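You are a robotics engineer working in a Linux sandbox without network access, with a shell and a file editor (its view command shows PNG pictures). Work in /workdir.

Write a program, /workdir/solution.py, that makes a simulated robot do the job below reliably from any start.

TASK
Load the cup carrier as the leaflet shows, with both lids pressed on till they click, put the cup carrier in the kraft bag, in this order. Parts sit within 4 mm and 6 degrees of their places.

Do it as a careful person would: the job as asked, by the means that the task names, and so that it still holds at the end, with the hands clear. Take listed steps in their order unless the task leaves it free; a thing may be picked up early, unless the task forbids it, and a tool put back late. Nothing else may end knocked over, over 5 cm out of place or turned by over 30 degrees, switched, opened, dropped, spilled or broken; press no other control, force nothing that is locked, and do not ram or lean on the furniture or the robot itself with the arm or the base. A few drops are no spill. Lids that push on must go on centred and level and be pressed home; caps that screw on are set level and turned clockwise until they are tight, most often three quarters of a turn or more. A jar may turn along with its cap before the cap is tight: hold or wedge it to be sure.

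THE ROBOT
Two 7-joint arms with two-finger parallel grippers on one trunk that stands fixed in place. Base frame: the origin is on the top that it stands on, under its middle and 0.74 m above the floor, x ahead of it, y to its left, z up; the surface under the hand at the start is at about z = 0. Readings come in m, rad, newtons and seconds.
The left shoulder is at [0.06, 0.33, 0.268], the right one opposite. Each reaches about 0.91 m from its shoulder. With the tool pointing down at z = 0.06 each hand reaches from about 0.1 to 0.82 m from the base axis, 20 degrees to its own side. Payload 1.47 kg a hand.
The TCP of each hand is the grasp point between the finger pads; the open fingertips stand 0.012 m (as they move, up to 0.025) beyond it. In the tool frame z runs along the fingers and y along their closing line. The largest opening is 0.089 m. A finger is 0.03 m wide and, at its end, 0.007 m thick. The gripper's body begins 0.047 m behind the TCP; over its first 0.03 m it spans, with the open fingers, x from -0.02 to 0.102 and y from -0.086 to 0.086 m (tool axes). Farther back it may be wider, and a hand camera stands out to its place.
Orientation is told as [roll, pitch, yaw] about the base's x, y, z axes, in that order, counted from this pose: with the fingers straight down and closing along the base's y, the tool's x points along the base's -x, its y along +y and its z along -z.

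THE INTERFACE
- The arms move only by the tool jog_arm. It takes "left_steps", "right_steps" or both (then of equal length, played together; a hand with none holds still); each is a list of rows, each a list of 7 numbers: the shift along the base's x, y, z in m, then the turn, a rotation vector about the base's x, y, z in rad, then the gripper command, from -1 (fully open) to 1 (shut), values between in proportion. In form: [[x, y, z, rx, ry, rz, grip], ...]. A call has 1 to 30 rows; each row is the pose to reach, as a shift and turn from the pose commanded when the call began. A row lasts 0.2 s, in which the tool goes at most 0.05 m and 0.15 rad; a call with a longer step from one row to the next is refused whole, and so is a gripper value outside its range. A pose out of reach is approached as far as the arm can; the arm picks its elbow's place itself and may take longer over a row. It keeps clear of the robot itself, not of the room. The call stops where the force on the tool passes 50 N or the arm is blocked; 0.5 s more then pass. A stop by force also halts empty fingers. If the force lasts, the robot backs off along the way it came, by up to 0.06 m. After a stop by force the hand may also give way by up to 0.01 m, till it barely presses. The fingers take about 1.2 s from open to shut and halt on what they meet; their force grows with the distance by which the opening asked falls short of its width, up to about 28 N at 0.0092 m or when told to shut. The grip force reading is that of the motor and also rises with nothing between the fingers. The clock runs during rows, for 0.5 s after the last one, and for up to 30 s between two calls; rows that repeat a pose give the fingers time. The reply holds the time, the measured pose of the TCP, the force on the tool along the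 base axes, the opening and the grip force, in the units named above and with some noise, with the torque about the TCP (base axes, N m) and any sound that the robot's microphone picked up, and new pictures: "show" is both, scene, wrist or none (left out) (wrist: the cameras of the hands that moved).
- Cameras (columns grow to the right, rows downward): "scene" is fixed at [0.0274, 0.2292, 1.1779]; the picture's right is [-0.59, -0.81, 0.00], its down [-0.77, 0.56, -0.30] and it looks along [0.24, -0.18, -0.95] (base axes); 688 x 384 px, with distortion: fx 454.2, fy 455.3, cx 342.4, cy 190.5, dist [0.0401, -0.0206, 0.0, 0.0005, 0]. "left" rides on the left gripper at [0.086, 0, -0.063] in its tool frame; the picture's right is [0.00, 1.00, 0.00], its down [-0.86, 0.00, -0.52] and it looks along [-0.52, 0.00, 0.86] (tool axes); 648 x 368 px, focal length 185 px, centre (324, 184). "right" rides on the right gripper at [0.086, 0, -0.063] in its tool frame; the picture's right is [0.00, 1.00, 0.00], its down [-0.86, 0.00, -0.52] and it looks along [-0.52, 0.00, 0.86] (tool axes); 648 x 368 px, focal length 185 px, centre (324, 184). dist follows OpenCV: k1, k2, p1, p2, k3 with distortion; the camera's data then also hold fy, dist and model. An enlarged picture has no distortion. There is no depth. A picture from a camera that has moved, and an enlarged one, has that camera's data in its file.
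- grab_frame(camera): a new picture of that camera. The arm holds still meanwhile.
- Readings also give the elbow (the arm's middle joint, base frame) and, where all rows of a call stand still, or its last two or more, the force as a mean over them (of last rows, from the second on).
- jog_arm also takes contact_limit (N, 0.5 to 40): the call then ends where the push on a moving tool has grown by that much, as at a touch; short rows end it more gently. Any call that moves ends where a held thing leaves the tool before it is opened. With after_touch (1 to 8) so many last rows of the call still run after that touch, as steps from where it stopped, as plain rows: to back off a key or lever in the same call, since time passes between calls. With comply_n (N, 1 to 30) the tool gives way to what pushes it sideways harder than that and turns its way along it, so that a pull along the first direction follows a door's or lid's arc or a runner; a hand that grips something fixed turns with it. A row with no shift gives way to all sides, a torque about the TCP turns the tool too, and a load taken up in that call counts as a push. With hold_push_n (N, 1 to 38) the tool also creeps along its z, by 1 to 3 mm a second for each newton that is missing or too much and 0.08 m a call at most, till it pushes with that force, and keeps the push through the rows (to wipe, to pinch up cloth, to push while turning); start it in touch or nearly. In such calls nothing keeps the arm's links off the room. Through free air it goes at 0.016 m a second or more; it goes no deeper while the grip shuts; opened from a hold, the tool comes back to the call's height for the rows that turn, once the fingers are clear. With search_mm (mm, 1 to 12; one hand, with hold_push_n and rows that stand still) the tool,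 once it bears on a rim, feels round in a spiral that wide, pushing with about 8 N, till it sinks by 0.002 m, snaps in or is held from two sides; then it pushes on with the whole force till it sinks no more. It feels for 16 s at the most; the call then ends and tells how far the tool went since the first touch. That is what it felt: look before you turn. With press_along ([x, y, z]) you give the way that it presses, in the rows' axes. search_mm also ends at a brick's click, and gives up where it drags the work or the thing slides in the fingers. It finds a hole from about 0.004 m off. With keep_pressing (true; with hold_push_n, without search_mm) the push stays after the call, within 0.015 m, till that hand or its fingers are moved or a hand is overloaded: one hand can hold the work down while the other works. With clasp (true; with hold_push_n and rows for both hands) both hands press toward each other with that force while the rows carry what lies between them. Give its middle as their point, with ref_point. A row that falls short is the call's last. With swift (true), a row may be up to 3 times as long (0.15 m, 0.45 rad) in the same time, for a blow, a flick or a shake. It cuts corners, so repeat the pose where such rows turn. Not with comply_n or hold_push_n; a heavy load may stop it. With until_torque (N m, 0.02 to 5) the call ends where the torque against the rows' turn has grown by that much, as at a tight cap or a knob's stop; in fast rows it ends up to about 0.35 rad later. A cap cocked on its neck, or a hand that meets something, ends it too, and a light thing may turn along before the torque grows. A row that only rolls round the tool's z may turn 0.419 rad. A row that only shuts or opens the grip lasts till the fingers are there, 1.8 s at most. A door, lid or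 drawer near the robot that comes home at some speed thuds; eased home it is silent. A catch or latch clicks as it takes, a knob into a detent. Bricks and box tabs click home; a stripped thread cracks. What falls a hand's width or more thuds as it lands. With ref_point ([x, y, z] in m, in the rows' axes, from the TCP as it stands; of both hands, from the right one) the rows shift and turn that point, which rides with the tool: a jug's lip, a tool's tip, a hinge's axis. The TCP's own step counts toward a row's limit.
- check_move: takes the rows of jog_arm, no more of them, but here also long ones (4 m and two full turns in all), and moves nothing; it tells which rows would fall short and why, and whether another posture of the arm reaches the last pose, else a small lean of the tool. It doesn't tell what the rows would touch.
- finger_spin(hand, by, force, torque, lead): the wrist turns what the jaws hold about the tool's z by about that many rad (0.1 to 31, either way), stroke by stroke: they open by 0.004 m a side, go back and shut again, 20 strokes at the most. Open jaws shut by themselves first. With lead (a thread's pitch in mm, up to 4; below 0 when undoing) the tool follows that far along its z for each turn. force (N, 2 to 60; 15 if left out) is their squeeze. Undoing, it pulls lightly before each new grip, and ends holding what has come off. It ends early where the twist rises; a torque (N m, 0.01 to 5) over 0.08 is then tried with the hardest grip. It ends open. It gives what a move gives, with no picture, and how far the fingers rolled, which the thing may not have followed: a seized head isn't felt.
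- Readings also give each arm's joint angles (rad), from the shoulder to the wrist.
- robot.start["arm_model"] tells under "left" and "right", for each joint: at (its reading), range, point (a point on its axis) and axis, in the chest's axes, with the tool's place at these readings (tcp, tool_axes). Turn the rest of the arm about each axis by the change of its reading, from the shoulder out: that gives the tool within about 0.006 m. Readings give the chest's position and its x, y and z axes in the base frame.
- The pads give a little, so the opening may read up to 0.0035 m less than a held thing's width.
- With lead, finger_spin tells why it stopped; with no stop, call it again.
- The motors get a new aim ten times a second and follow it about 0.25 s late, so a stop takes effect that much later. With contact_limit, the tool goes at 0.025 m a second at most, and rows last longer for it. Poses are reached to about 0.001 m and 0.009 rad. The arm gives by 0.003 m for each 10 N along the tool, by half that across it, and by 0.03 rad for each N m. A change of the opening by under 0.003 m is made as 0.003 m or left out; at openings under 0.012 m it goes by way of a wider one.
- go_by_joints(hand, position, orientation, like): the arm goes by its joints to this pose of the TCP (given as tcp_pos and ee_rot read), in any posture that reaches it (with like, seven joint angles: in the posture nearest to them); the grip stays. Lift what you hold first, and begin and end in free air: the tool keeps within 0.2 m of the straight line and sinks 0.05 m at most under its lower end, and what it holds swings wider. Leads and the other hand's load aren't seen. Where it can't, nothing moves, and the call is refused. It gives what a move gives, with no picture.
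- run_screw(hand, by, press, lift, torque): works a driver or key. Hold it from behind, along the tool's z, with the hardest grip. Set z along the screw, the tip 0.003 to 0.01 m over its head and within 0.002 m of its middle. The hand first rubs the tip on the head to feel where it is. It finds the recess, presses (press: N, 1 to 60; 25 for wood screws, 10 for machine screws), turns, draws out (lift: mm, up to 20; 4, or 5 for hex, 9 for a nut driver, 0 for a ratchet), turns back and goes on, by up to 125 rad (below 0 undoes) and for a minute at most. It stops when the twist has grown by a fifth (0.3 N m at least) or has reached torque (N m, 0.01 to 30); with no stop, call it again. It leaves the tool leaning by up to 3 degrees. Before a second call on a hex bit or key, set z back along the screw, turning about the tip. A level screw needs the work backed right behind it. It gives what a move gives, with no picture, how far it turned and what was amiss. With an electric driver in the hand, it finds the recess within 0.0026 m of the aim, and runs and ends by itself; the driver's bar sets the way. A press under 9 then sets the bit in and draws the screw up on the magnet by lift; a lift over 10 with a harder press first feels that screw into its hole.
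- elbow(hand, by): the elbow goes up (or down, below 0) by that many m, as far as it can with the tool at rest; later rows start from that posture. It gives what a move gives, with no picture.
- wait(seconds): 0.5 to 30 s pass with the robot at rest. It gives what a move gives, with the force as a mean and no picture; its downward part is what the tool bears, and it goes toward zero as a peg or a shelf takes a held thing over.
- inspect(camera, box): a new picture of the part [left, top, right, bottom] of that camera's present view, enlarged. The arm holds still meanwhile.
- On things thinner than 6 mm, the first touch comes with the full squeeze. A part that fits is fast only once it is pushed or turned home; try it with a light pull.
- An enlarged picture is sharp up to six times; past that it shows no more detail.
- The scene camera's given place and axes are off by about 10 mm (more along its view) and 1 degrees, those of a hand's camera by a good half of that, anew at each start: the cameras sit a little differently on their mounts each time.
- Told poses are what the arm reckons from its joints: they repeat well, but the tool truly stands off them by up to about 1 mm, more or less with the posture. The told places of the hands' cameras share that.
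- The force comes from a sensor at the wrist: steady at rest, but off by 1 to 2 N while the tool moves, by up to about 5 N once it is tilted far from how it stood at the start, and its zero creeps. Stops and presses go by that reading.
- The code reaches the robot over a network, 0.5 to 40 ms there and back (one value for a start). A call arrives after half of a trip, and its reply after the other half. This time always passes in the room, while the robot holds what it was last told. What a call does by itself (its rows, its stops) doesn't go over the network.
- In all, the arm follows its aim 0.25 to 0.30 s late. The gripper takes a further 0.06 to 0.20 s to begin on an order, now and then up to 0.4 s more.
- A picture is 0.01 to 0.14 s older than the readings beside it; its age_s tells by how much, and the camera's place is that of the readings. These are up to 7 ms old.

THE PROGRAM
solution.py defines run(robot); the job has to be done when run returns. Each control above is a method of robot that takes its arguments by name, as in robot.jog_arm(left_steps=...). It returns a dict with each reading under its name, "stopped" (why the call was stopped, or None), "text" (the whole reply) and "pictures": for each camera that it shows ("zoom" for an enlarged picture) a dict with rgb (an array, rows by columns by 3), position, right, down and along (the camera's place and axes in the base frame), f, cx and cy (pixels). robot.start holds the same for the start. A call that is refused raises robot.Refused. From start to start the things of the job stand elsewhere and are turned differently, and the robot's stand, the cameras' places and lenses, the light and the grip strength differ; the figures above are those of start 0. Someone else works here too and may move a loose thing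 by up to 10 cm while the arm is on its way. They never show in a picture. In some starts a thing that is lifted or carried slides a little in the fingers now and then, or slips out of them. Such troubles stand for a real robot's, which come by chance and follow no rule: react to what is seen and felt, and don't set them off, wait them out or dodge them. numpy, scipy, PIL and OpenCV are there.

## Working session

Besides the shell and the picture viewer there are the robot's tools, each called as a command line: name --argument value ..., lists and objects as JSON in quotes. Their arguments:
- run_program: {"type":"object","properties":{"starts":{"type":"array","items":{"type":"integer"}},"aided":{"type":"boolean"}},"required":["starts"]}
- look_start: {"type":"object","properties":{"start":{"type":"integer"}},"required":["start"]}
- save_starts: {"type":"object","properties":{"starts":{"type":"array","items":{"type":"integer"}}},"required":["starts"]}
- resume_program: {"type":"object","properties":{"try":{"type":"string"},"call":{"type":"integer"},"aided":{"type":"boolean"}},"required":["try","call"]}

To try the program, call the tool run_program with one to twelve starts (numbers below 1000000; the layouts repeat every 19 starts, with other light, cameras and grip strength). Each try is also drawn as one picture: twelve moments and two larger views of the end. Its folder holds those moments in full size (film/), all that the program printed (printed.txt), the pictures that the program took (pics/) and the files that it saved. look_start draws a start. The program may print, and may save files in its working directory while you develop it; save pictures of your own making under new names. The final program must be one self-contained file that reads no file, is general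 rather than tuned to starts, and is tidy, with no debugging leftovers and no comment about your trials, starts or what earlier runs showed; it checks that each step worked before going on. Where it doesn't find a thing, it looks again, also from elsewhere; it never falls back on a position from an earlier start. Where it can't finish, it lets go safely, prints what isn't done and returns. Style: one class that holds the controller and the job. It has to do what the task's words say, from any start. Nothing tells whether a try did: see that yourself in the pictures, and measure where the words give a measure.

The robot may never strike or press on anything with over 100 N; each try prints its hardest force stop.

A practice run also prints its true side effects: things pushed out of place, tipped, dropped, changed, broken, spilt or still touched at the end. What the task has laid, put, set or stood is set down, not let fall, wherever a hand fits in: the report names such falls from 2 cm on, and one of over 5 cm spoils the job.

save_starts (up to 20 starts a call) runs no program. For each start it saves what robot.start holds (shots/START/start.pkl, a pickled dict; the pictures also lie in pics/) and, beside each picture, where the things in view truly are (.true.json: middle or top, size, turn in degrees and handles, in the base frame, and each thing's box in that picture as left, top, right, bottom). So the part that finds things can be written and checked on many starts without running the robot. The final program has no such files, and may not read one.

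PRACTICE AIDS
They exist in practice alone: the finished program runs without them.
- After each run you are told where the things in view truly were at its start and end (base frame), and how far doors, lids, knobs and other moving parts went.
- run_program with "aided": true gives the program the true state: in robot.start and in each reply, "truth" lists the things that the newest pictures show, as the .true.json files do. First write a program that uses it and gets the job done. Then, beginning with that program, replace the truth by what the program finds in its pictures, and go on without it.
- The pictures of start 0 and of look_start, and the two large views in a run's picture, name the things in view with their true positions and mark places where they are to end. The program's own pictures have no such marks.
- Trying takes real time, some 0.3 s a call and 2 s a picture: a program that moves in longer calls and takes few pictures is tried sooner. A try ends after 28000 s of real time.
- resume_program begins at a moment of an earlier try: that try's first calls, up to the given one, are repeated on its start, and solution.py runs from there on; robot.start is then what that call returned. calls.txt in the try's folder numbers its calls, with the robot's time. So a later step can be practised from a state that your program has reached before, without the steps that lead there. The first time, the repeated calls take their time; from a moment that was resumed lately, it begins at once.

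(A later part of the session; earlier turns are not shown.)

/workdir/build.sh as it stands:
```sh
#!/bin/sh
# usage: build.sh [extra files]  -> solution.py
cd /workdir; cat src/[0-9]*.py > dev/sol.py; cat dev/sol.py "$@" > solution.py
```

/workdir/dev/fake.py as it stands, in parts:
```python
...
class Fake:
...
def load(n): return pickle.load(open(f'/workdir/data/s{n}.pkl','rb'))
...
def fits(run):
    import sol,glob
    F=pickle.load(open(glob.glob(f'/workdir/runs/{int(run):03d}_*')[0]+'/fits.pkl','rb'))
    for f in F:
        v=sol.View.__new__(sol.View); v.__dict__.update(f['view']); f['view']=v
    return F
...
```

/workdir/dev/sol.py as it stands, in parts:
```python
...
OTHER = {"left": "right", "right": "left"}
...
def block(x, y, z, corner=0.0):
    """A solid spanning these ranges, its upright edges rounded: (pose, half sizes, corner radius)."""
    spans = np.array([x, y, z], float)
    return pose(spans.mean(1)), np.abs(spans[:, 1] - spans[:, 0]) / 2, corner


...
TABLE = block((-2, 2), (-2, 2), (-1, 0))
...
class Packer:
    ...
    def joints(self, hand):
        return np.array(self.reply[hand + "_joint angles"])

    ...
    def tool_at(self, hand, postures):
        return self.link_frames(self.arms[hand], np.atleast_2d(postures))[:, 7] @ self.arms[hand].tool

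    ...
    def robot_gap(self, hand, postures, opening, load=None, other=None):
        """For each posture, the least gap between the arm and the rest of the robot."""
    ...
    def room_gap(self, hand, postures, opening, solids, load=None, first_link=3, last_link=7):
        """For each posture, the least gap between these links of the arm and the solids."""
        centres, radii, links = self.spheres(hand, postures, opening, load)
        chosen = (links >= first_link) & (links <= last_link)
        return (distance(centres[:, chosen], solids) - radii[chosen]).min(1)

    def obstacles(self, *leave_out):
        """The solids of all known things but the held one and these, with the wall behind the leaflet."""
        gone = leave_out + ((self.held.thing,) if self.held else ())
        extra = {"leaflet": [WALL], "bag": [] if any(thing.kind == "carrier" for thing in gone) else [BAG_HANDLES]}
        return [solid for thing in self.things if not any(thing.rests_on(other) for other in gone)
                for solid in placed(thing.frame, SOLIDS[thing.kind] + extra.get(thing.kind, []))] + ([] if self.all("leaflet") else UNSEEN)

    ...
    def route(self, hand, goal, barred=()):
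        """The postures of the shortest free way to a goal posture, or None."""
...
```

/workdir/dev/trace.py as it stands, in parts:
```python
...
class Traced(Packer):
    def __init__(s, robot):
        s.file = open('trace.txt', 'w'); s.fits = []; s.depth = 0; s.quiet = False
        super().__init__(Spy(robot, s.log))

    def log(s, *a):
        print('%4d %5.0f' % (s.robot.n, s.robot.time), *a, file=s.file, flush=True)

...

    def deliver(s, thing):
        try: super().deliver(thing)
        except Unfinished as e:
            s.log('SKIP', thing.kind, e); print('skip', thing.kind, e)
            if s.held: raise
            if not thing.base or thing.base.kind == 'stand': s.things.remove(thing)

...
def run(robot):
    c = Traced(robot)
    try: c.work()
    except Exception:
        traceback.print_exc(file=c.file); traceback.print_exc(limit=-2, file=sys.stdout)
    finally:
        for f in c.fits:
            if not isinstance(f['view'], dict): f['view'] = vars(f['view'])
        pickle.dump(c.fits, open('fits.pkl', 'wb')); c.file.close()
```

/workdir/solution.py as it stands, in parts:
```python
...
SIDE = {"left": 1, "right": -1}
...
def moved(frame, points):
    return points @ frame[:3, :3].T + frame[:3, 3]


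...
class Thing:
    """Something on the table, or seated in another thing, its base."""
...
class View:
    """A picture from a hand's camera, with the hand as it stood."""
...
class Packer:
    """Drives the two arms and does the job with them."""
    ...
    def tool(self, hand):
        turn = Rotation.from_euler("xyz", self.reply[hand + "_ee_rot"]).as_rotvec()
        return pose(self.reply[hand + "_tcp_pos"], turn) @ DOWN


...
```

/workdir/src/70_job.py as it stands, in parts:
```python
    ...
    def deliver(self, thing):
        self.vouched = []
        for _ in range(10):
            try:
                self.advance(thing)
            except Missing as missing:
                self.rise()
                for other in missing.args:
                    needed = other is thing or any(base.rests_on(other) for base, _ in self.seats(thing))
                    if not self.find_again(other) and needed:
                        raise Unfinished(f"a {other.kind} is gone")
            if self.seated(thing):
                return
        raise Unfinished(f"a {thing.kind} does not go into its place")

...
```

```bash
cd /workdir && cat > dev/tr.sh <<'E'
#!/bin/sh
# tr.sh RUN START FROM TO
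awk -v a=$3 -v b=$4 '$1>=a && $1<=b' /workdir/runs/$(printf %03d $1)_start$2/trace.txt | sed 's/the force on the tool changed by as much as was asked[^[]*/TOUCH /; s/; the commanded pose is now the measured one//; s/jog_arm stopped in/stop/' | cut -c1-190
E
chmod +x dev/tr.sh; echo S4; dev/tr.sh 20 4 155 175;  dev/tr.sh 20 4 300 345; echo S5; dev/tr.sh 20 5 155 215; echo S6; dev/tr.sh 20 6 125 250; echo S8; dev/tr.sh 20 8 150 250
```

```text
S4
 156   207    fit#70 HELD carrier q 0.83 n 260 d [-0.2  0.1  0.1] [-0.   0.1  0. ] err [-0.6 -0.2  2.6] tilt 0.3/0
 162   214    fit#76 zoom carrier q 0.84 n 285 d [-0.   0.   0.1] [ 0.  -0.   0.1] err [ 1.3 -0.4 -0.4] tilt 0.0/0
 162   214   done [223.3  92.6   0.1]
 162   214 TAKE cup right tilt 0 margins 0.68 1.00 [ 64.4 -74.1  -0. ]
 167   223    fit#83 zoom cup q 0.95 n 175 d [0.  0.  0.2] [-0.   0.  -0.6] err [ 1.4 -0.3 -0.3] tilt 0.0/0
 170   226    fit#85 wide stand q 0.35 n 52 d [-2.2  3.3  0. ] [ 0.   0.  -0.4] err [-0.3  4.4  0. ] tilt 0.0/0
 171   226    fit#89 zoom cup q 0.89 n 195 d [ 0.  -0.2  0.5] [-0. -0. -0.] err [0.4 0.1 0.2] tilt 0.0/0
 301   356    fit#156 zoom lid q 0.78 n 123 d [-0.4  0.2  0.1] [-0. -0.  0.] err [-0.5  1.3  0.1] tilt 0.0/0
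 305   360    fit#158 zoom lid q 0.69 n 127 d [-0.2  0.3  0.1] [-0. -0.  0.] err [-0.5  0.3  0.2] tilt 0.0/0
 310   364    fit#159 HELD lid q 0.74 n 108 d [ 1.3  0.1 -2.9] [-0.  0. -0.] err [-2.   1.1  2.9] tilt 0.0/0
 311   367 PUT lid cup width 0.0525
 315   371    fit#161 zoom cup q 0.93 n 130 d [-0.2  0.7  0.3] [0.3 0.1 0. ] err [-0.1  1.   3.1] tilt 0.4/0
 316   371    fit#162 HELD lid q 0.63 n 107 d [ 0.5 -0.2 -0.7] [0.  0.5 0. ] err [-0.   1.3  3.2] tilt 0.8/1
 320   373    fit#164 zoom cup q 0.00 n 0 d [0. 0. 0.] [0. 0. 0.] err [-0.8  0.6  3.1] tilt 0.4/0
 321   375 FIND AGAIN cup
 330   386   found True [ 0.  -0.9 -1.3] [([0.233, 0.144, 0.069], 0), ([0.184, 0.052, 0.069], 0)]
 330   386 PUT lid cup width 0.0525
 334   389    fit#166 zoom cup q 0.93 n 135 d [-0.9  0.4  1. ] [ 0.3  0.  -0. ] err [-0.8  1.   2.7] tilt 0.1/0
 335   389    fit#167 HELD lid q 0.60 n 107 d [ 0.9 -0.2 -0.3] [0.  0.4 0. ] err [-0.3  1.8  3.1] tilt 0.7/0
 339   391    fit#169 zoom cup q 0.00 n 10 d [0. 0. 0.] [0. 0. 0.] err [-1.3  0.7  2.7] tilt 0.1/0
 340   391    fit#170 HELD lid q 0.59 n 106 d [-0.6 -0.1  0.2] [0. 0. 0.] err [0.1 1.4 2.6] tilt 0.3/1
S5
 155   187    stop row 10 (left hand): TOUCH [] [308.2 -48.1  95.5] [0.3, 0.7, 0.9] 0.0216
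 160   192    fit#45 zoom vial q 0.68 n 45 d [0.1 0.5 0.8] [0.3 0.2 0. ] err [-0.8 -0.1  0.6] tilt 0.4/0
 160   192   done [-49.1  36.7  12.8]
 160   192 TAKE napkin left tilt 34 margins 0.52 0.34 [190.3 201.2   4.4]
 165   197    fit#48 zoom napkin q 0.70 n 41 d [ 0.1  0.2 -0.5] [ 0.7 -0.2 -0. ] err [ 0.4  0.9 -1.1] tilt 0.2/0
 169   201    fit#52 zoom napkin q 0.63 n 41 d [0.4 0.5 0.9] [-0.3 -0.1  0. ] err [ 0.1  1.  -0.2] tilt 0.2/0
 174   206    fit#53 HELD napkin q 0.50 n 29 d [ 0.6  0.1 -1.4] [-0.   0.1  0. ] err [ 0.5 -0.3  0.6] tilt 0.3/0
 175   209 PUT napkin carrier width 0.0468
 180   214    fit#55 zoom carrier q 0.78 n 225 d [ 0.1  0.3 -0.1] [-0.  0. -0.] err [ 0.2  1.5 -0.8] tilt 0.0/0
 181   214    fit#56 HELD napkin q 0.31 n 54 d [-0.9 -0.1 -1.1] [-0.  -0.1  0. ] err [-0.2 -0.1  8.5] tilt 0.5/1
 185   217    fit#58 zoom carrier q 0.84 n 135 d [ 0.1  0.3 -0.1] [-0.  0.  0.] err [ 0.2  1.2 -0.9] tilt 0.0/0
 186   217    fit#59 HELD napkin q 0.24 n 55 d [ 0.4 -0.   0.5] [-0.  -0.7  0. ] err [-0.3  0.3  7.9] tilt 0.6/0
 187   220    stop row 10 (left hand): TOUCH [] [355.4 -54.  122.1] [-0.3, 0.0, 1.1] 0.0468
 188   222   NOT IN [354.8 -56.6  57.5]
 188   222 PUT napkin carrier width 0.0468
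 192   224    fit#61 zoom carrier q 0.78 n 225 d [ 0.   0.4 -0.1] [-0.  0. -0.] err [ 0.3  1.3 -1. ] tilt 0.0/0
 193   224    fit#62 HELD napkin q 0.30 n 47 d [ 0.2 -0.1 -0.2] [-0.   0.4  0. ] err [ 0.1 -0.4  7.9] tilt 0.4/0
 197   227    fit#64 zoom carrier q 0.85 n 134 d [0.1 0.3 0.1] [-0. -0.  0.] err [ 0.1  1.2 -0.9] tilt 0.0/0
 198   227    fit#65 HELD napkin q 0.23 n 55 d [-0.2 -0.1 -0.6] [-0.  -0.7  0. ] err [-0.4  0.4  8.6] tilt 0.6/0
 199   230    stop row 10 (left hand): TOUCH [] [355.5 -53.7 121.8] [0.1, 0.3, 1.2] 0.0468
 200   232   NOT IN [354.6 -56.7  57.9]
 200   232 PUT napkin carrier width 0.0468
 204   234    fit#67 zoom carrier q 0.78 n 225 d [-0.   0.3  0. ] [-0. -0.  0.] err [ 0.3  1.3 -0.9] tilt 0.0/0
 205   234    fit#68 HELD napkin q 0.31 n 47 d [ 0.1 -0.1 -0.2] [-0.   0.4  0. ] err [ 0.1 -0.6  8.8] tilt 0.6/1
 209   237    fit#70 zoom carrier q 0.85 n 133 d [ 0.1  0.3 -0. ] [-0.  0.  0.] err [ 0.1  1.1 -0.9] tilt 0.0/0
 210   237    fit#71 HELD napkin q 0.25 n 43 d [-0.3  0.  -0.1] [-0.   0.2  0. ] err [-0.3 -0.7  8.7] tilt 0.3/0
 211   240    stop row 10 (left hand): TOUCH [] [354.9 -53.7 121.9] [0.0, 0.2, 1.4] 0.0468
 212   242   NOT IN [354.9 -57.5  57.7]
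 212   242 PUT napkin carrier width 0.0468
S6
 127   156    fit#26 zoom vial q 0.78 n 45 d [-0.1 -0.1  0.5] [ 0.3  0.1 -0. ] err [-1.   0.   0.1] tilt 0.3/0
 127   156   done [49.2 36.1 12.5]
 127   156 TAKE carrier left tilt 0 margins 1.00 1.00 [320.9 -68.7  -0.4]
 132   174    fit#28 zoom carrier q 0.85 n 302 d [-0.1 -0.3 -0. ] [-0.  -0.  -0.2] err [-0.9 -1.2 -0.9] tilt 0.0/0
 136   178    fit#30 zoom carrier q 0.85 n 288 d [ 0.1  0.  -0. ] [ 0.  -0.  -0.1] err [-0.6 -0.9 -0.9] tilt 0.0/0
 141   183    fit#31 HELD carrier q 0.87 n 270 d [ 0.  -0.3  0.2] [-0.   0.3  0.1] err [-0.7 -0.9 -1.1] tilt 0.3/0
 142   185    stop row 10 (left hand): the held thing left the tool [] [330.2 -57.7 366.9] [0.1, 0.0, 0.0] 0.0
 143   186 FIND AGAIN carrier
 162   214   found True [50.1 23.9  0.6] [([0.373, -0.045, 0.089], 0)]
 162   214 TAKE vial right tilt -17 margins 0.74 0.73 [178.9 233.6  -0. ]
 167   227    fit#37 zoom vial q 0.80 n 33 d [ 0.1 -0.5  0. ] [-0.  0. -0.] err [-1.   0.2  0. ] tilt 0.0/0
 171   230    fit#42 zoom vial q 0.85 n 69 d [0.2 0.2 0. ] [-0.  0.  0.] err [-1.2  0.1  0.1] tilt 0.0/0
 176   235    fit#43 HELD vial q 0.87 n 52 d [-0.1  0.1 -0.3] [ 0.  -0.1  0. ] err [-1.1  0.4  0.3] tilt 0.1/0
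 177   237 PUT vial carrier width 0.0216
 182   243    fit#48 zoom carrier q 0.72 n 277 d [ 0.1 -0.3 -0.1] [-0.  -0.   0.2] err [-0.5  0.  -0.6] tilt 0.0/0
 183   243    fit#49 HELD vial q 0.84 n 54 d [0.3 0.3 2.2] [-0.  -1.4 -0. ] err [-2.1  1.1  3.8] tilt 1.3/1
 187   246    fit#53 zoom carrier q 0.67 n 225 d [-0.2 -0.  -0.1] [-0. -0. -0.] err [ 0.  -0.5 -0.7] tilt 0.0/0
 188   246    fit#54 HELD vial q 0.80 n 55 d [-1.9  0.2  2.3] [-0.   0.5 -0. ] err [-0.6  0.7  1.1] tilt 0.4/1
 189   249    stop row 10 (right hand): TOUCH [] [ 393.2 -103.    97.7] [0.2, -0.3, 0.6] 0.0216
 194   253    fit#58 zoom vial q 0.88 n 27 d [-0.3  0.   0.6] [-0.1  0.  -0. ] err [-0.3  0.9  0.4] tilt 0.1/0
 194   253   done [-48.7  36.2  12.6]
 194   253 TAKE carrier right tilt 0 margins 1.00 1.00 [373.  -44.6  -0.2]
 199   261    fit#62 zoom carrier q 0.81 n 284 d [-0.  -0.  -0.1] [ 0.   0.  -0.2] err [-2.   0.7 -0.8] tilt 0.0/0
 203   265    fit#64 zoom carrier q 0.82 n 271 d [ 0.2 -0.1 -0.4] [ 0.  0. -0.] err [-1.2  0.6 -1.2] tilt 0.0/0
 208   270    fit#65 HELD carrier q 0.79 n 260 d [-0.6 -0.3  0.8] [0.  0.2 0. ] err [-1.2 -0.2 -2. ] tilt 0.2/0
 209   273 PUT carrier None width 0.0060
 213   277    fit#66 HELD carrier q 0.77 n 260 d [ 2.6 -0.   2.9] [ 0.   2.3 -0.1] err [-1.4  0.1  0.1] tilt 2.4/2
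 217   281    fit#67 HELD carrier q 0.79 n 260 d [-0.6 -0.3  1. ] [ 0.1 -0.1 -0. ] err [-1.6  1.  -1.5] tilt 0.2/0
 223   287    fit#72 zoom carrier q 0.84 n 283 d [ 0.1 -0.3 -0.1] [0.  0.  0.3] err [-1.6  1.2 -0.6] tilt 0.0/0
 223   287   done [253.4   2.2  -0.1]
 223   287 TAKE napkin left tilt -34 margins 0.30 0.35 [204.1 334.9   4.4]
 232   304    fit#78 zoom napkin q 0.81 n 22 d [-0.2  0.1 -0.6] [-0.2 -0.1  0. ] err [ 0.5 -0.5 -1.2] tilt 0.3/0
 236   308    fit#84 zoom napkin q 0.79 n 29 d [ 0.1 -0.1 -0.2] [-0.4  0.1 -0.1] err [ 0.6 -0.2 -1.4] tilt 0.2/0
 241   313    fit#85 HELD napkin q 0.73 n 23 d [-0.4 -0.   0.6] [-0.  -0.1  0. ] err [ 0.  -0.2 -2.2] tilt 0.1/0
 242   316 PUT napkin carrier width 0.0464
 242   316 SKIP napkin the left arm finds no way on with a napkin
S8
 152   201    fit#42 zoom carrier q 0.84 n 242 d [ 0.3  0.2 -0. ] [-0.  -0.   0.1] err [ 1.5  0.6 -0.6] tilt 0.0/0
 153   201    fit#43 HELD vial q 0.70 n 54 d [-0.  -0.  -0.2] [-0.  -0.1  0. ] err [1.4 0.8 0.9] tilt 0.1/0
 157   204    fit#48 zoom carrier q 0.86 n 189 d [ 0.1  0.  -0. ] [-0.  -0.   0.1] err [ 0.7  0.7 -0.6] tilt 0.0/0
 158   204    fit#49 HELD vial q 0.80 n 54 d [-0.2  0.   0.2] [-0.  -0.1  0. ] err [1.4 0.1 1.5] tilt 0.2/0
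 159   207    stop row 10 (right hand): TOUCH [] [ 382.8 -223.2   92.8] [-0.7, -0.8, 0.6] 0.0215
 164   211    fit#52 zoom vial q 0.84 n 44 d [0.4 0.2 0.2] [ 0.4 -0.   0. ] err [0.1 1.2 0. ] tilt 0.4/0
 164   211   done [48.9 36.6 12.2]
 164   211 TAKE napkin left tilt -34 margins 0.53 0.32 [150.7 197.4   4.8]
 172   228    fit#56 zoom napkin q 0.23 n 22 d [ 0.5  0.2 -0. ] [-0. -0. -0.] err [ 1.   1.8 -0.2] tilt 0.3/0
 172   228 FIND AGAIN napkin
 187   244   found True [ 0.6 -1.5 -0.4] [([0.15, 0.197, 0.05], 0)]
 187   244 TAKE napkin left tilt -34 margins 0.63 0.32 [151.2 197.4   4.5]
 192   253    fit#60 zoom napkin q 0.61 n 22 d [ 0.3  0.4 -0.1] [-0.   0.   0.1] err [ 0.6  0.2 -0.6] tilt 0.4/0
 195   256    fit#63 wide lid q 0.30 n 46 d [-0.6  0.3  0. ] [ 0.  -0.  -0.1] err [ 0.2 -0.1  0. ] tilt 0.0/0
 196   256    fit#65 zoom napkin q 0.75 n 29 d [-0.6  0.4 -0.3] [-0.1 -0.1 -0.1] err [ 0.2 -0.1 -0.9] tilt 0.5/0
 201   262    fit#66 HELD napkin q 0.68 n 24 d [-0.3  0.   0.6] [ 0.  -0.1 -0. ] err [ 0.5 -0.1 -1.6] tilt 0.4/0
 202   264 PUT napkin carrier width 0.0464
 202   264 SKIP napkin the left arm finds no way on with a napkin
```

```bash
cd /workdir && echo S7; dev/tr.sh 20 7 190 260; echo S9; dev/tr.sh 20 9 135 175; dev/tr.sh 20 9 295 480; echo S10; dev/tr.sh 20 10 125 170
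```

```text
S7
 193   225    fit#82 zoom cup q 0.97 n 159 d [0.  0.  0.1] [-0.  -0.   0.6] err [-0.5 -0.5 -0.4] tilt 0.0/0
 196   228    fit#83 wide cup q 0.11 n 195 d [-2.5 -1.3 -0. ] [0.  0.  0.1] err [60.   6.2 -0.4] tilt 0.0/0
 197   230 FIND AGAIN cup
 212   245   found True [-62.8  -7.2  -0.1] [([0.304, 0.235, 0.058], 0), ([0.335, 0.329, 0.058], 0)]
 212   245 TAKE cup left tilt 0 margins 1.00 0.90 [303.7 235.3   0. ]
 217   253    fit#91 zoom cup q 0.98 n 159 d [-0.   0.   0.1] [-0.  -0.   0.2] err [-0.7  0.3 -0.4] tilt 0.0/0
 221   256    fit#96 zoom cup q 0.92 n 195 d [ 0.  -0.1  0.1] [-0.  -0.   0.1] err [-0.9  0.2 -0.3] tilt 0.0/0
 226   261    fit#97 HELD cup q 0.86 n 187 d [ 0.3  0.4 -0.2] [ 0.   0.1 -0. ] err [-0.8 -0.1 -0.1] tilt 0.1/0
 227   262    stop row 5 (left hand): the held thing left the tool [] [303.3 235.2 194.2] [-0.5, -0.1, 0.1] 0.0476
 228   263 FIND AGAIN cup
 243   279   found True [10.9  7.9 -0.4] [([0.314, 0.243, 0.058], 0), ([0.335, 0.329, 0.058], 0)]
 243   279 TAKE cup left tilt 0 margins 1.00 0.90 [314.2 242.7   0. ]
 248   286    fit#103 zoom cup q 0.94 n 159 d [ 0. -0.  0.] [ 0.  -0.   0.2] err [ 0.2 -0.4 -0.5] tilt 0.0/0
 252   289    fit#108 zoom cup q 0.86 n 195 d [0. 0. 0.] [ 0. -0.  0.] err [ 0.3 -0.8 -0.4] tilt 0.0/0
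 257   294    fit#109 HELD cup q 0.84 n 187 d [ 0.1 -0.2 -0.4] [-0.   0.1  0. ] err [ 0.1 -0.2 -0.1] tilt 0.1/0
 258   296 PUT cup carrier width 0.0585
S9
 138   167    fit#32 zoom vial q 0.73 n 73 d [ 0.1 -0.   0. ] [0. 0. 0.] err [-0.2 -0.1  0. ] tilt 0.0/0
 143   172    fit#33 HELD vial q 0.70 n 55 d [ 0.2 -0.3 -0.7] [ 0.  -0.2 -0. ] err [0.2 0.2 0.7] tilt 0.2/0
 144   173    stop row 5 (left hand): the held thing left the tool [] [484.4 232.4 169.7] [0.0, 0.1, 0.0] 0.0108
 145   174 FIND AGAIN vial
 160   191   found True [ 0.1 -0.4  0. ] [([0.377, -0.143, 0.047], 0), ([0.486, 0.233, 0.035], 0)]
 160   191 TAKE vial left tilt 17 margins 1.00 0.95 [485.2 232.6   0.7]
 166   201    fit#38 zoom vial q 0.73 n 71 d [0.1 0.3 0. ] [ 0.  -0.  -0.1] err [-0.6 -0.3  0.7] tilt 0.2/0
 170   204    fit#42 zoom vial q 0.73 n 73 d [0.1 0.1 0. ] [ 0.   0.  -0.1] err [-0.1 -0.2  0.7] tilt 0.2/0
 175   209    fit#43 HELD vial q 0.71 n 55 d [ 0.5  0.1 -0.2] [-0.  -0.1  0. ] err [-0.   0.4  0.7] tilt 0.3/0
 297   332    fit#119 zoom cup q 0.96 n 167 d [0.2 0.9 0.2] [-0.1  0.  -0. ] err [-0.4  0.7  0. ] tilt 0.1/0
 297   332   done [ 51.2 -18.6  12.2]
 297   332 TAKE lid left tilt 0 margins 1.00 0.75 [351.3 336.6   0. ]
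 302   337    fit#122 zoom lid q 0.75 n 121 d [ 0.3  0.2 -0.1] [ 0. -0.  0.] err [-0.6 -0.4 -0.1] tilt 0.0/0
 305   340    fit#124 wide lid q 0.08 n 125 d [ 0.   0.5 -0. ] [ 0.  0. -0.] err [ 48.4 -26.9  -0.1] tilt 0.0/0
 306   342 FIND AGAIN lid
 321   359   found True [-48.8  27.9   0.1] [([0.303, 0.363, 0.01], 0), ([0.027, 0.226, 0.01], 0)]
 321   359 TAKE lid left tilt 0 margins 1.00 0.75 [302.6 363.5   0. ]
 326   364    fit#127 zoom lid q 0.79 n 121 d [ 0.3 -0.  -0.1] [-0. -0. -0.] err [-0.3  0.7 -0.1] tilt 0.0/0
 330   367    fit#130 zoom lid q 0.72 n 125 d [ 0.1 -0.  -0.1] [-0. -0. -0.] err [ 0.   0.4 -0.1] tilt 0.0/0
 335   372    fit#131 HELD lid q 0.74 n 113 d [-0.4 -0.   0.4] [0.  0.2 0. ] err [-1.1 -0.1 -0.5] tilt 0.2/0
 336   375 PUT lid cup width 0.0529
 340   379    fit#133 zoom cup q 0.94 n 145 d [ 0.3 -0.3  0.1] [ 0.1 -0.1  0. ] err [-0.5  0.7  0.2] tilt 0.1/0
 341   379    fit#134 HELD lid q 0.54 n 111 d [ 0.2 -0.  -0.4] [0.  0.3 0. ] err [-0.8  0.7 -0.1] tilt 1.0/1
 345   381    fit#136 zoom cup q 0.89 n 93 d [-0.  -0.1  0.4] [0.1 0.  0. ] err [-0.3  0.6  0.6] tilt 0.1/0
 346   381    fit#137 HELD lid q 0.61 n 111 d [-0.  -0.  -0.3] [0.  0.3 0. ] err [-0.5  0.6  0.2] tilt 0.5/0
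 352   389    jog_arm None ['heard: snap'] [ 366.2 -199.3  154. ] [-1.2, 3.6, 21.2] 0.0529
 357   392    fit#140 zoom lid q 0.67 n 125 d [0.6 0.1 0.4] [-0. -0. -0.] err [-0.4  0.3  0.5] tilt 0.1/0
 357   392   done [ -0.5  -0.2 110.4]
 357   392 TAKE lid right tilt 26 margins 0.91 0.74 [ 26.2 226.7   0. ]
 367   412    fit#143 zoom lid q 0.77 n 125 d [-0.1 -0.1 -0. ] [-0.  0.  0.] err [-0.4  0.6 -0. ] tilt 0.0/0
 371   416    fit#146 zoom lid q 0.67 n 119 d [ 0.1  0.1 -0. ] [-0.  0. -0.] err [-0.3  0.5 -0. ] tilt 0.0/0
 376   421    fit#147 HELD lid q 0.70 n 111 d [-0.   0.2  0.3] [-0.   0.2 -0. ] err [ 0.7  0.7 -0.3] tilt 0.2/0
 377   424 PUT lid cup width 0.0518
 381   429    fit#148 zoom cup q 0.94 n 93 d [-0.2 -0.2  0.2] [-0.  -0.1 -0. ] err [0.2 0.2 0.2] tilt 0.1/0
 382   429    fit#149 HELD lid q 0.23 n 110 d [0.2 0.  2.1] [-0.   2.6  0. ] err [-1.3 -0.1  4.2] tilt 2.3/2
 386   431    fit#150 zoom cup q 0.00 n 0 d [0. 0. 0.] [0. 0. 0.] err [-0.3 -0.7  0.2] tilt 0.1/0
 387   433 FIND AGAIN cup
 402   447   found True [0.2 0.8 0.2] [([0.264, -0.165, 0.069], 0), ([0.364, -0.197, 0.069], 0)]
 402   447 PUT lid cup width 0.0518
 406   453    fit#151 zoom cup q 0.94 n 94 d [-0.5 -0.6 -0.3] [ 0.1 -0.2 -0. ] err [0.3 0.3 0.2] tilt 0.1/0
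 407   453    fit#152 HELD lid q 0.25 n 106 d [0.7 0.  0.9] [-0.  0.  0.] err [-0.6 -0.   5.6] tilt 0.4/2
 411   455    fit#153 zoom cup q 0.00 n 0 d [0. 0. 0.] [0. 0. 0.] err [1.1 1.  0.2] tilt 0.1/0
 412   455    fit#154 HELD lid q 0.40 n 84 d [-1.5  0.  -1.9] [-0.   1.1  0. ] err [-0.8 -0.8  9.2] tilt 0.7/2
 416   460    jog_arm None ['heard: snap'] [ 270.5 -162.7  165. ] [-2.3, -2.3, 27.8] 0.0511
 453   497   NOT IN [ 264.3 -164.7  159.2]
 453   497 PUT lid cup width 0.0518
 457   499    fit#155 zoom cup q 0.21 n 99 d [-0.3 -0.3  0.2] [-0.1  0.1 -0. ] err [ -0.8  -0.4 -96.6] tilt 0.2/1
 458   499    fit#156 HELD lid q 0.66 n 111 d [ 1.8 -0.1  2.1] [-0.   1.1  0. ] err [ 0.4 -0.3  0.4] tilt 2.1/1
 462   501    fit#157 zoom cup q 0.00 n 0 d [0. 0. 0.] [0. 0. 0.] err [  1.6  -0.3 -33.8] tilt 0.1/1
 463   501    fit#158 HELD lid q 0.80 n 85 d [-1.2 -0.3  1.9] [ 0.  -1.1 -0. ] err [-2.1  0.3 -0.5] tilt 1.1/1
 469   508    jog_arm None [] [ 271.8 -164.8  160.1] [-2.8, -1.4, 19.5] 0.0518
 470   510    jog_arm None [] [ 273.1 -164.3  159.7] [-3.3, -1.7, 24.6] 0.0518
 471   512    jog_arm None [] [ 273.7 -164.3  159.5] [-5.1, -2.0, 31.1] 0.0518
 472   514   NOT IN [ 263.7 -164.7  155.5]
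 472   514 PUT lid cup width 0.0518
 476   515    fit#159 zoom cup q 0.22 n 92 d [-0.9 -0.8  0. ] [ 0.1  0.8 -0. ] err [ -1.3  -1.  -96.7] tilt 0.8/1
 477   515    fit#160 HELD lid q 0.70 n 110 d [ 0.8 -0.2 -1.2] [ 0.  -0.4  0. ] err [-0.8  0.2 -0.4] tilt 0.5/1
S10
 128   157    fit#14 zoom vial q 0.79 n 45 d [-1.5  1.6  0.5] [ 0.  -0.1 -0. ] err [-1.   1.2  0.3] tilt 0.1/0
 128   157   done [47.4 35.7 12.5]
 128   157 TAKE vial left tilt 26 margins 0.49 0.82 [165.6 313.    0. ]
 133   164    fit#16 zoom vial q 0.79 n 71 d [-0.1  0.1  0. ] [ 0. -0. -0.] err [-1.4  0.6  0. ] tilt 0.0/0
 137   167    fit#18 zoom vial q 0.61 n 73 d [ 0.1 -0.   0.1] [ 0. -0.  0.] err [-1.5  0.4  0.1] tilt 0.0/0
 139   170 FIND AGAIN vial
 154   187   found True [ 0.8 -0.2  0. ] [([0.166, 0.313, 0.035], 0), ([0.169, -0.094, 0.047], 0)]
 154   187 TAKE vial left tilt 26 margins 0.49 0.82 [165.3 313.3   0.1]
 159   194    fit#20 zoom vial q 0.80 n 71 d [-0.  0.  0.] [ 0. -0. -0.] err [-1.1  0.8  0.1] tilt 0.0/0
 163   198    fit#22 zoom vial q 0.61 n 73 d [ 0. -0.  0.] [ 0. -0.  0.] err [-1.4  0.6  0.1] tilt 0.0/0
 165   201 FIND AGAIN vial
```

```bash
cd /workdir && cat > dev/errs.py <<'E'
import sys,glob,pickle; sys.path.insert(0,'dev')
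from fake import *; from sol import *
NAMES = {'cup carrier': 'carrier', 'black tea cup': 'cup', 'green tea cup': 'cup', 'syrup vial': 'vial', 'paper-wrapped straw': 'straw','napkin bundle': 'napkin', 'sip lid': 'lid'}
MID = dict(carrier=0.0885, cup=0.0575, vial=0.035, straw=0.075, napkin=0.045, lid=0.01)
np.set_printoptions(precision=1)
for r in sys.argv[1:]:
  for d in sorted(glob.glob('runs/%03d_*'%int(r))):
    F=pickle.load(open(d+'/fits.pkl','rb')); o=[]
    for h in SIDE:
        E=[]
        for f in F:
            v=f['view']
            if v['hand']==h and v['focal']>190 and f['leeway'][2]>0.0009 and f['q']>0.55 and f['kind'] in('cup','lid','vial','straw') and f['truth']:
                c=moved(f['after'],Z*MID[f['kind']]); e=min((c-t['centre'] for t in f['truth'] if NAMES.get(t['name'])==f['kind']),key=np.linalg.norm)
                E.append(e@v['tool'][:3,:3]*1e3)
        o.append('%s n%2d %s'%(h[0],len(E),np.median(E,0) if E else ''))
    print(d,o)
E
python3 dev/errs.py 19 20
python3 - <<'E'
def sub(path,a,b,n=1):
    s=open(path).read(); assert s.count(a)>=1,(path,a); open(path,'w').write(s.replace(a,b,n))
sub('/workdir/dev/trace.py','''    def deliver(s''','''    def snap(s, tag, **extra):
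        index = {id(t): i for i, t in enumerate(s.things)}
        held = s.held and {**vars(s.held), 'thing': index[id(s.held.thing)]}
        s.snaps.append(dict(tag=tag, call=s.robot.n, things=[(t.kind, t.place, index.get(id(t.base)), t.colour) for t in s.things], held=held,
                            reply={k: v for k, v in s.reply.items() if k != 'pictures'}, mounts={h: m.copy() for h, m in s.mounts.items()},
                            opening=dict(s.opening), working=s.working, truth=s.robot.truth, start={k: v for k, v in s.robot.start.items() if k != 'pictures'}, **extra))
        s.log('  snap#%d' % (len(s.snaps) - 1), tag)

    def travel(s, hand, goal):
        r = super().travel(hand, goal)
        if not r: s.snap('travel failed', hand=hand, goal=goal)
        return r

    def glide(s, hand, target, *a, **k):
        r = super().glide(hand, target, *a, **k)
        if not r and not s.reply['stopped'] and np.linalg.norm(s.tool(hand)[:3, 3] - target[:3, 3]) > 0.0045:
            s.log('  SHORT', (s.tool(hand)[:3, 3] - target[:3, 3]) * 1e3, s.reply['text'][:300].replace('\\n', ' | ')); s.snap('short', hand=hand, target=target)
        return r

    def deliver(s''')
sub('/workdir/dev/trace.py','s.fits = [];','s.fits = []; s.snaps = [];')
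sub('/workdir/dev/trace.py',"pickle.dump(c.fits, open('fits.pkl', 'wb'));","pickle.dump(c.fits, open('fits.pkl', 'wb')); pickle.dump(c.snaps, open('snaps.pkl', 'wb'));")
open('/workdir/dev/fake.py','a').write('''
def snap(run,start,i):
    import sol
    from types import SimpleNamespace
    S=pickle.load(open(f'/workdir/runs/{int(run):03d}_start{start}/snaps.pkl','rb'))[i]
    r=Fake(0); r.start=S['start']; c=sol.Packer(r)
    c.things=[sol.Thing(k,p,None,col) for k,p,b,col in S['things']]
    for t,(k,p,b,col) in zip(c.things,S['things']): t.base=None if b is None else c.things[b]
    c.reply,c.mounts,c.opening,c.working=S['reply'],S['mounts'],S['opening'],S['working']
    if S['held']: c.held=SimpleNamespace(**{**S['held'],'thing':c.things[S['held']['thing']]})
    if 'views' in S:
        V=[]
        for d in S['views']:
            v=sol.View.__new__(sol.View); v.__dict__.update(d); V.append(v)
        S['views']=V
    return c,S
''')
E
sed -i 's/            if s.held: raise/            raise/' dev/trace.py; sed -i 's/for _ in range(10):\n            try/X/' src/70_job.py; ./build.sh dev/trace.py; sed -i 's/^        for _ in range(10):$/        for _ in range(2):/' solution.py; grep -n "range(2):" solution.py
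```

```text
runs/019_start0 ['l n32 [ 0.1 -0.2 -0.3]', 'r n 6 [-0.2 -0.4 -0.5]']
runs/019_start1 ['l n22 [ 0.8 -0.2 -1. ]', 'r n17 [ 0.4 -0.4  1.5]']
runs/019_start2 ['l n12 [ 0.4 -0.1 -1.1]', 'r n 0 ']
runs/019_start3 ['l n40 [ 0.2  0.  -0.2]', 'r n 0 ']
runs/020_start10 ['l n29 [-0.8 -0.8  0.2]', 'r n 6 [-0.3  0.3  0.1]']
runs/020_start11 ['l n36 [ 0.5  0.2 -0.9]', 'r n 4 [0.2 0.1 0.8]']
runs/020_start4 ['l n 8 [ 0.4 -0.3 -1.8]', 'r n32 [ 0.7 -0.4 -2.8]']
runs/020_start5 ['l n 7 [ 0.6  0.1 -1. ]', 'r n 0 ']
runs/020_start6 ['l n 3 [ 0.5 -0.4 -0.9]', 'r n 4 [ 1.   0.5 -0.5]']
runs/020_start7 ['l n35 [ 0.3  0.3 -0.3]', 'r n 6 [ 0.2 -0.6  0.5]']
runs/020_start8 ['l n 3 [ 0.5 -0.1 -1.2]', 'r n 4 [ 0.8 -0.4 -1.3]']
runs/020_start9 ['l n22 [-0.3 -0.  -0.2]', 'r n19 [-0.3 -0.3  0.6]']
963:        for _ in range(2):
1082:            for _ in range(2):
1166:        for _ in range(2):
```

run_program --starts '[4,8,10]' --aided true

```text
start 4: the program ran to its end; ended at 170 s after 132 calls; force stops 0; side effects: none; picture: runs/021_start4/film.png
truly, at the start (base frame, m): cup carrier middle [0.37, -0.136, 0.089], turned 51.0 degrees; black tea cup middle [0.064, -0.073, 0.058], turned -42.0 degrees; syrup vial middle [0.12, 0.086, 0.035], turned 19.0 degrees; green tea cup middle [0.211, -0.102, 0.058], turned -24.0 degrees; syrup vial middle [0.24, 0.066, 0.035], turned -78.0 degrees; paper-wrapped straw middle [0.043, 0.172, 0.08], turned -60.0 degrees; paper-wrapped straw middle [0.0, 0.147, 0.08], turned -60.0 degrees; napkin bundle middle [-0.064, 0.109, 0.05], turned -150.0 degrees; sip lid middle [0.292, -0.006, 0.01], turned -129.0 degrees; sip lid middle [0.158, 0.19, 0.01], turned -42.0 degrees; kraft bag middle [0.473, -0.319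, 0.075]; leaflet middle [0.415, 0.233, 0.133], turned -43.0 degrees
truly, at the end (base frame, m): cup carrier middle [0.37, -0.137, 0.089], turned 51.0 degrees; black tea cup middle [0.064, -0.073, 0.058], turned -42.0 degrees; syrup vial middle [0.31, -0.151, 0.047], turned -95.0 degrees; green tea cup middle [0.211, -0.102, 0.058], turned -24.0 degrees; syrup vial middle [0.372, -0.076, 0.047], turned 63.0 degrees; paper-wrapped straw middle [0.043, 0.172, 0.08], turned -60.0 degrees; paper-wrapped straw middle [0.0, 0.147, 0.08], turned -60.0 degrees; napkin bundle middle [-0.064, 0.109, 0.05], turned -150.0 degrees; sip lid middle [0.292, -0.006, 0.01], turned -129.0 degrees; sip lid middle [0.158, 0.19, 0.01], turned -42.0 degrees; kraft bag middle [0.473, -0.319, 0.075]
skip napkin the right arm finds no way to a napkin
Not finished: the right arm finds no way to a napkin

start 8: the program ran to its end; ended at 285 s after 211 calls; force stops 0; side effects: order napkins is still touched; picture: runs/021_start8/film.png
truly, at the start (base frame, m): cup carrier middle [0.325, -0.205, 0.089], turned -54.0 degrees; black tea cup middle [0.21, 0.291, 0.058], turned 32.0 degrees; syrup vial middle [0.416, 0.217, 0.035], turned 80.0 degrees; green tea cup middle [0.306, -0.016, 0.058], turned 8.0 degrees; syrup vial middle [0.415, 0.124, 0.035], turned 33.0 degrees; paper-wrapped straw middle [0.272, 0.17, 0.08], turned -102.0 degrees; paper-wrapped straw middle [0.223, 0.181, 0.08], turned -102.0 degrees; napkin bundle middle [0.15, 0.197, 0.05], turned 168.0 degrees; sip lid middle [0.164, -0.001, 0.01], turned 160.0 degrees; sip lid middle [0.29, 0.079, 0.01], turned -62.0 degrees; kraft bag middle [0.259, -0.46, 0.075]; leaflet middle [0.597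, -0.086, 0.133], turned -87.0 degrees
truly, at the end (base frame, m): cup carrier middle [0.325, -0.205, 0.089], turned -54.0 degrees; black tea cup middle [0.21, 0.291, 0.058], turned 32.0 degrees; green tea cup middle [0.306, -0.016, 0.058], turned 8.0 degrees; syrup vial middle [0.383, -0.223, 0.047], turned -6.0 degrees; paper-wrapped straw middle [0.272, 0.17, 0.08], turned -102.0 degrees; paper-wrapped straw middle [0.223, 0.181, 0.08], turned -102.0 degrees; napkin bundle middle [0.149, 0.197, 0.237], turned 168.0 degrees; sip lid middle [0.164, -0.001, 0.01], turned 160.0 degrees; sip lid middle [0.29, 0.079, 0.01], turned -62.0 degrees; kraft bag middle [0.259, -0.46, 0.075]; straw stand middle [0.198, 0.186, 0.02], turned 168.0 degrees
find again lid 176
skip napkin the left arm finds no way on with a napkin
Not finished: the left arm finds no way on with a napkin

start 10: the program ran to its end; ended at 219 s after 180 calls; force stops 0; side effects: none; picture: runs/021_start10/film.png
truly, at the start (base frame, m): cup carrier middle [0.189, -0.148, 0.089], turned 74.0 degrees; black tea cup middle [0.345, -0.001, 0.058], turned 6.0 degrees; syrup vial middle [0.166, 0.313, 0.035], turned 154.0 degrees; green tea cup middle [0.413, 0.236, 0.058], turned 28.0 degrees; syrup vial middle [0.106, 0.05, 0.035], turned 164.0 degrees; paper-wrapped straw middle [0.293, 0.249, 0.08], turned -85.0 degrees; paper-wrapped straw middle [0.243, 0.245, 0.08], turned -85.0 degrees; napkin bundle middle [0.168, 0.238, 0.05], turned -175.0 degrees; sip lid middle [0.326, 0.11, 0.01], turned 15.0 degrees; sip lid middle [0.396, 0.383, 0.01], turned -28.0 degrees; kraft bag middle [0.259, -0.41, 0.075]
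truly, at the end (base frame, m): cup carrier middle [0.191, -0.151, 0.089], turned 74.0 degrees; black tea cup middle [0.345, -0.001, 0.058], turned 6.0 degrees; syrup vial middle [0.166, 0.313, 0.035], turned 154.0 degrees; green tea cup middle [0.413, 0.236, 0.058], turned 28.0 degrees; syrup vial middle [0.169, -0.094, 0.047], turned 177.0 degrees; paper-wrapped straw middle [0.293, 0.249, 0.08], turned -85.0 degrees; paper-wrapped straw middle [0.243, 0.245, 0.08], turned -85.0 degrees; napkin bundle middle [0.168, 0.238, 0.05], turned -175.0 degrees; sip lid middle [0.326, 0.11, 0.01], turned 15.0 degrees; sip lid middle [0.396, 0.383, 0.01], turned -28.0 degrees; kraft bag middle [0.259, -0.41, 0.075]; straw stand middle [0.218, 0.242, 0.02], turned -175.0 degrees
find again vial 139
find again vial 165
skip vial a vial does not go into its place
Not finished: a vial does not go into its place
```

```bash
cd /workdir && for s in 4 8 10; do grep -E "snap#|SHORT|REFUSED|stopped in" runs/021_start$s/trace.txt | grep -v "changed by as" | cut -c1-420; done; cat > /tmp/r2.py <<'E'
import sys,time; sys.path.insert(0,'dev')
from fake import *; from sol import *
def parts(c,hand,q):
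    load=c.held.beads if c.held else None; o=c.opening[hand]
    low = block((-2, 2), (-2, 2), (-1, 0.165))
    print('robot',c.robot_gap(hand,q,o,load)-0.02); print('room ',c.room_gap(hand,q,o,c.obstacles()+[TABLE],load)-0.02); print('low  ',c.room_gap(hand,q,o,[low],load,first_link=7))
    if c.held: print('lean ',np.arccos((c.tool_at(hand,q)@c.held.grasp)[:,2,2]))
for st in (4,8):
    c,S=snap(21,st,0); h=S['hand']; print(st,h,c.joints(h),S['goal'],c.tool(h)[:3,3],c.tool_at(h,S['goal'])[0,:3,3],'other',c.joints(OTHER[h]))
    parts(c,h,np.linspace(c.joints(h),S['goal'],12)); print(c.route(h,S['goal']))
c,S=snap(21,10,0); h=S['hand']; print(c.joints(h),c.tool(h),S['target']); parts(c,h,c.joints(h)[None])
E
python3 /tmp/r2.py
```

```text
 132   170   snap#0 travel failed
 211   285   snap#0 travel failed
 138   170   SHORT [ 0.  -0.2 25.2] time: 169.8 | left_tcp_pos: [0.1655, 0.3134, 0.1064] | left_ee_rot: [0.0, -0.45, -3.14] | left_contact_force: [-0.1, -0.1, 0.4] | left_ft_torque: [0.01, -0.03, 0.01] | left_grip_width: 0.0415 | left_gripper_force: 0.1 | left_joint angles: [0.7, -0.977, -0.717, 3.007, -0.415, 1.464, 0.525] | left_elbow: [-0.0871, 0.
 138   170   snap#0 short
 164   200   SHORT [ 0.6 -0.  24.5] time: 200.5 | left_tcp_pos: [0.1659, 0.3135, 0.1058] | left_ee_rot: [0.002, -0.452, -3.14] | left_contact_force: [-0.2, 0.0, 0.2] | left_ft_torque: [0.01, -0.03, 0.02] | left_grip_width: 0.0415 | left_gripper_force: 0.1 | left_joint angles: [0.703, -0.974, -0.73, 3.005, -0.422, 1.463, 0.525] | left_elbow: [-0.0848,
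 164   200   snap#1 short
4 right [-2.737 -0.269 -0.049  1.517 -0.009  1.892 -1.862] [ 1.44   0.593  0.742  1.176 -0.375  2.109  0.023] [-0.27  -0.447  0.5  ] [-0.067  0.113  0.294] other [-2.707 -0.265 -0.066  1.513 -0.023  1.894  2.461]
robot [ 0.128  0.126  0.124  0.123  0.122  0.121  0.121  0.121  0.116  0.111 -0.05   0.009]
room  [0.262 0.284 0.301 0.309 0.296 0.159 0.078 0.049 0.093 0.121 0.131 0.102]
low   [0.313 0.293 0.273 0.252 0.232 0.212 0.193 0.174 0.156 0.139 0.123 0.108]
None
8 left [ 1.286 -0.653  0.07   2.433 -0.218  1.904  2.677] [ 0.812  0.427  0.003  1.382  0.597  1.45  -1.816] [0.148 0.192 0.295] [ 0.359 -0.181  0.294] other [-2.691 -0.264 -0.082  1.508 -0.021  1.897 -1.651]
robot [0.06  0.084 0.107 0.093 0.081 0.085 0.104 0.13  0.139 0.134 0.143 0.162]
room  [ 0.036  0.065  0.101  0.13   0.142  0.149  0.153  0.121  0.093  0.082  0.021 -0.007]
low   [0.019 0.023 0.034 0.048 0.061 0.071 0.07  0.061 0.048 0.034 0.024 0.018]
lean  [0.004 0.283 0.539 0.748 0.896 0.97  0.963 0.878 0.724 0.517 0.273 0.004]
None
[ 0.7   -0.977 -0.717  3.007 -0.415  1.464  0.525] [[ 0.9    0.002 -0.435  0.166]
 [ 0.001 -1.    -0.001  0.313]
 [-0.435 -0.    -0.9    0.106]
 [ 0.     0.     0.     1.   ]] [[ 0.9   -0.001 -0.435  0.165]
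 [-0.001 -1.     0.     0.314]
 [-0.435  0.    -0.9    0.081]
 [ 0.     0.     0.     1.   ]]
robot [0.014]
room  [-0.005]
low   [-0.083]
```

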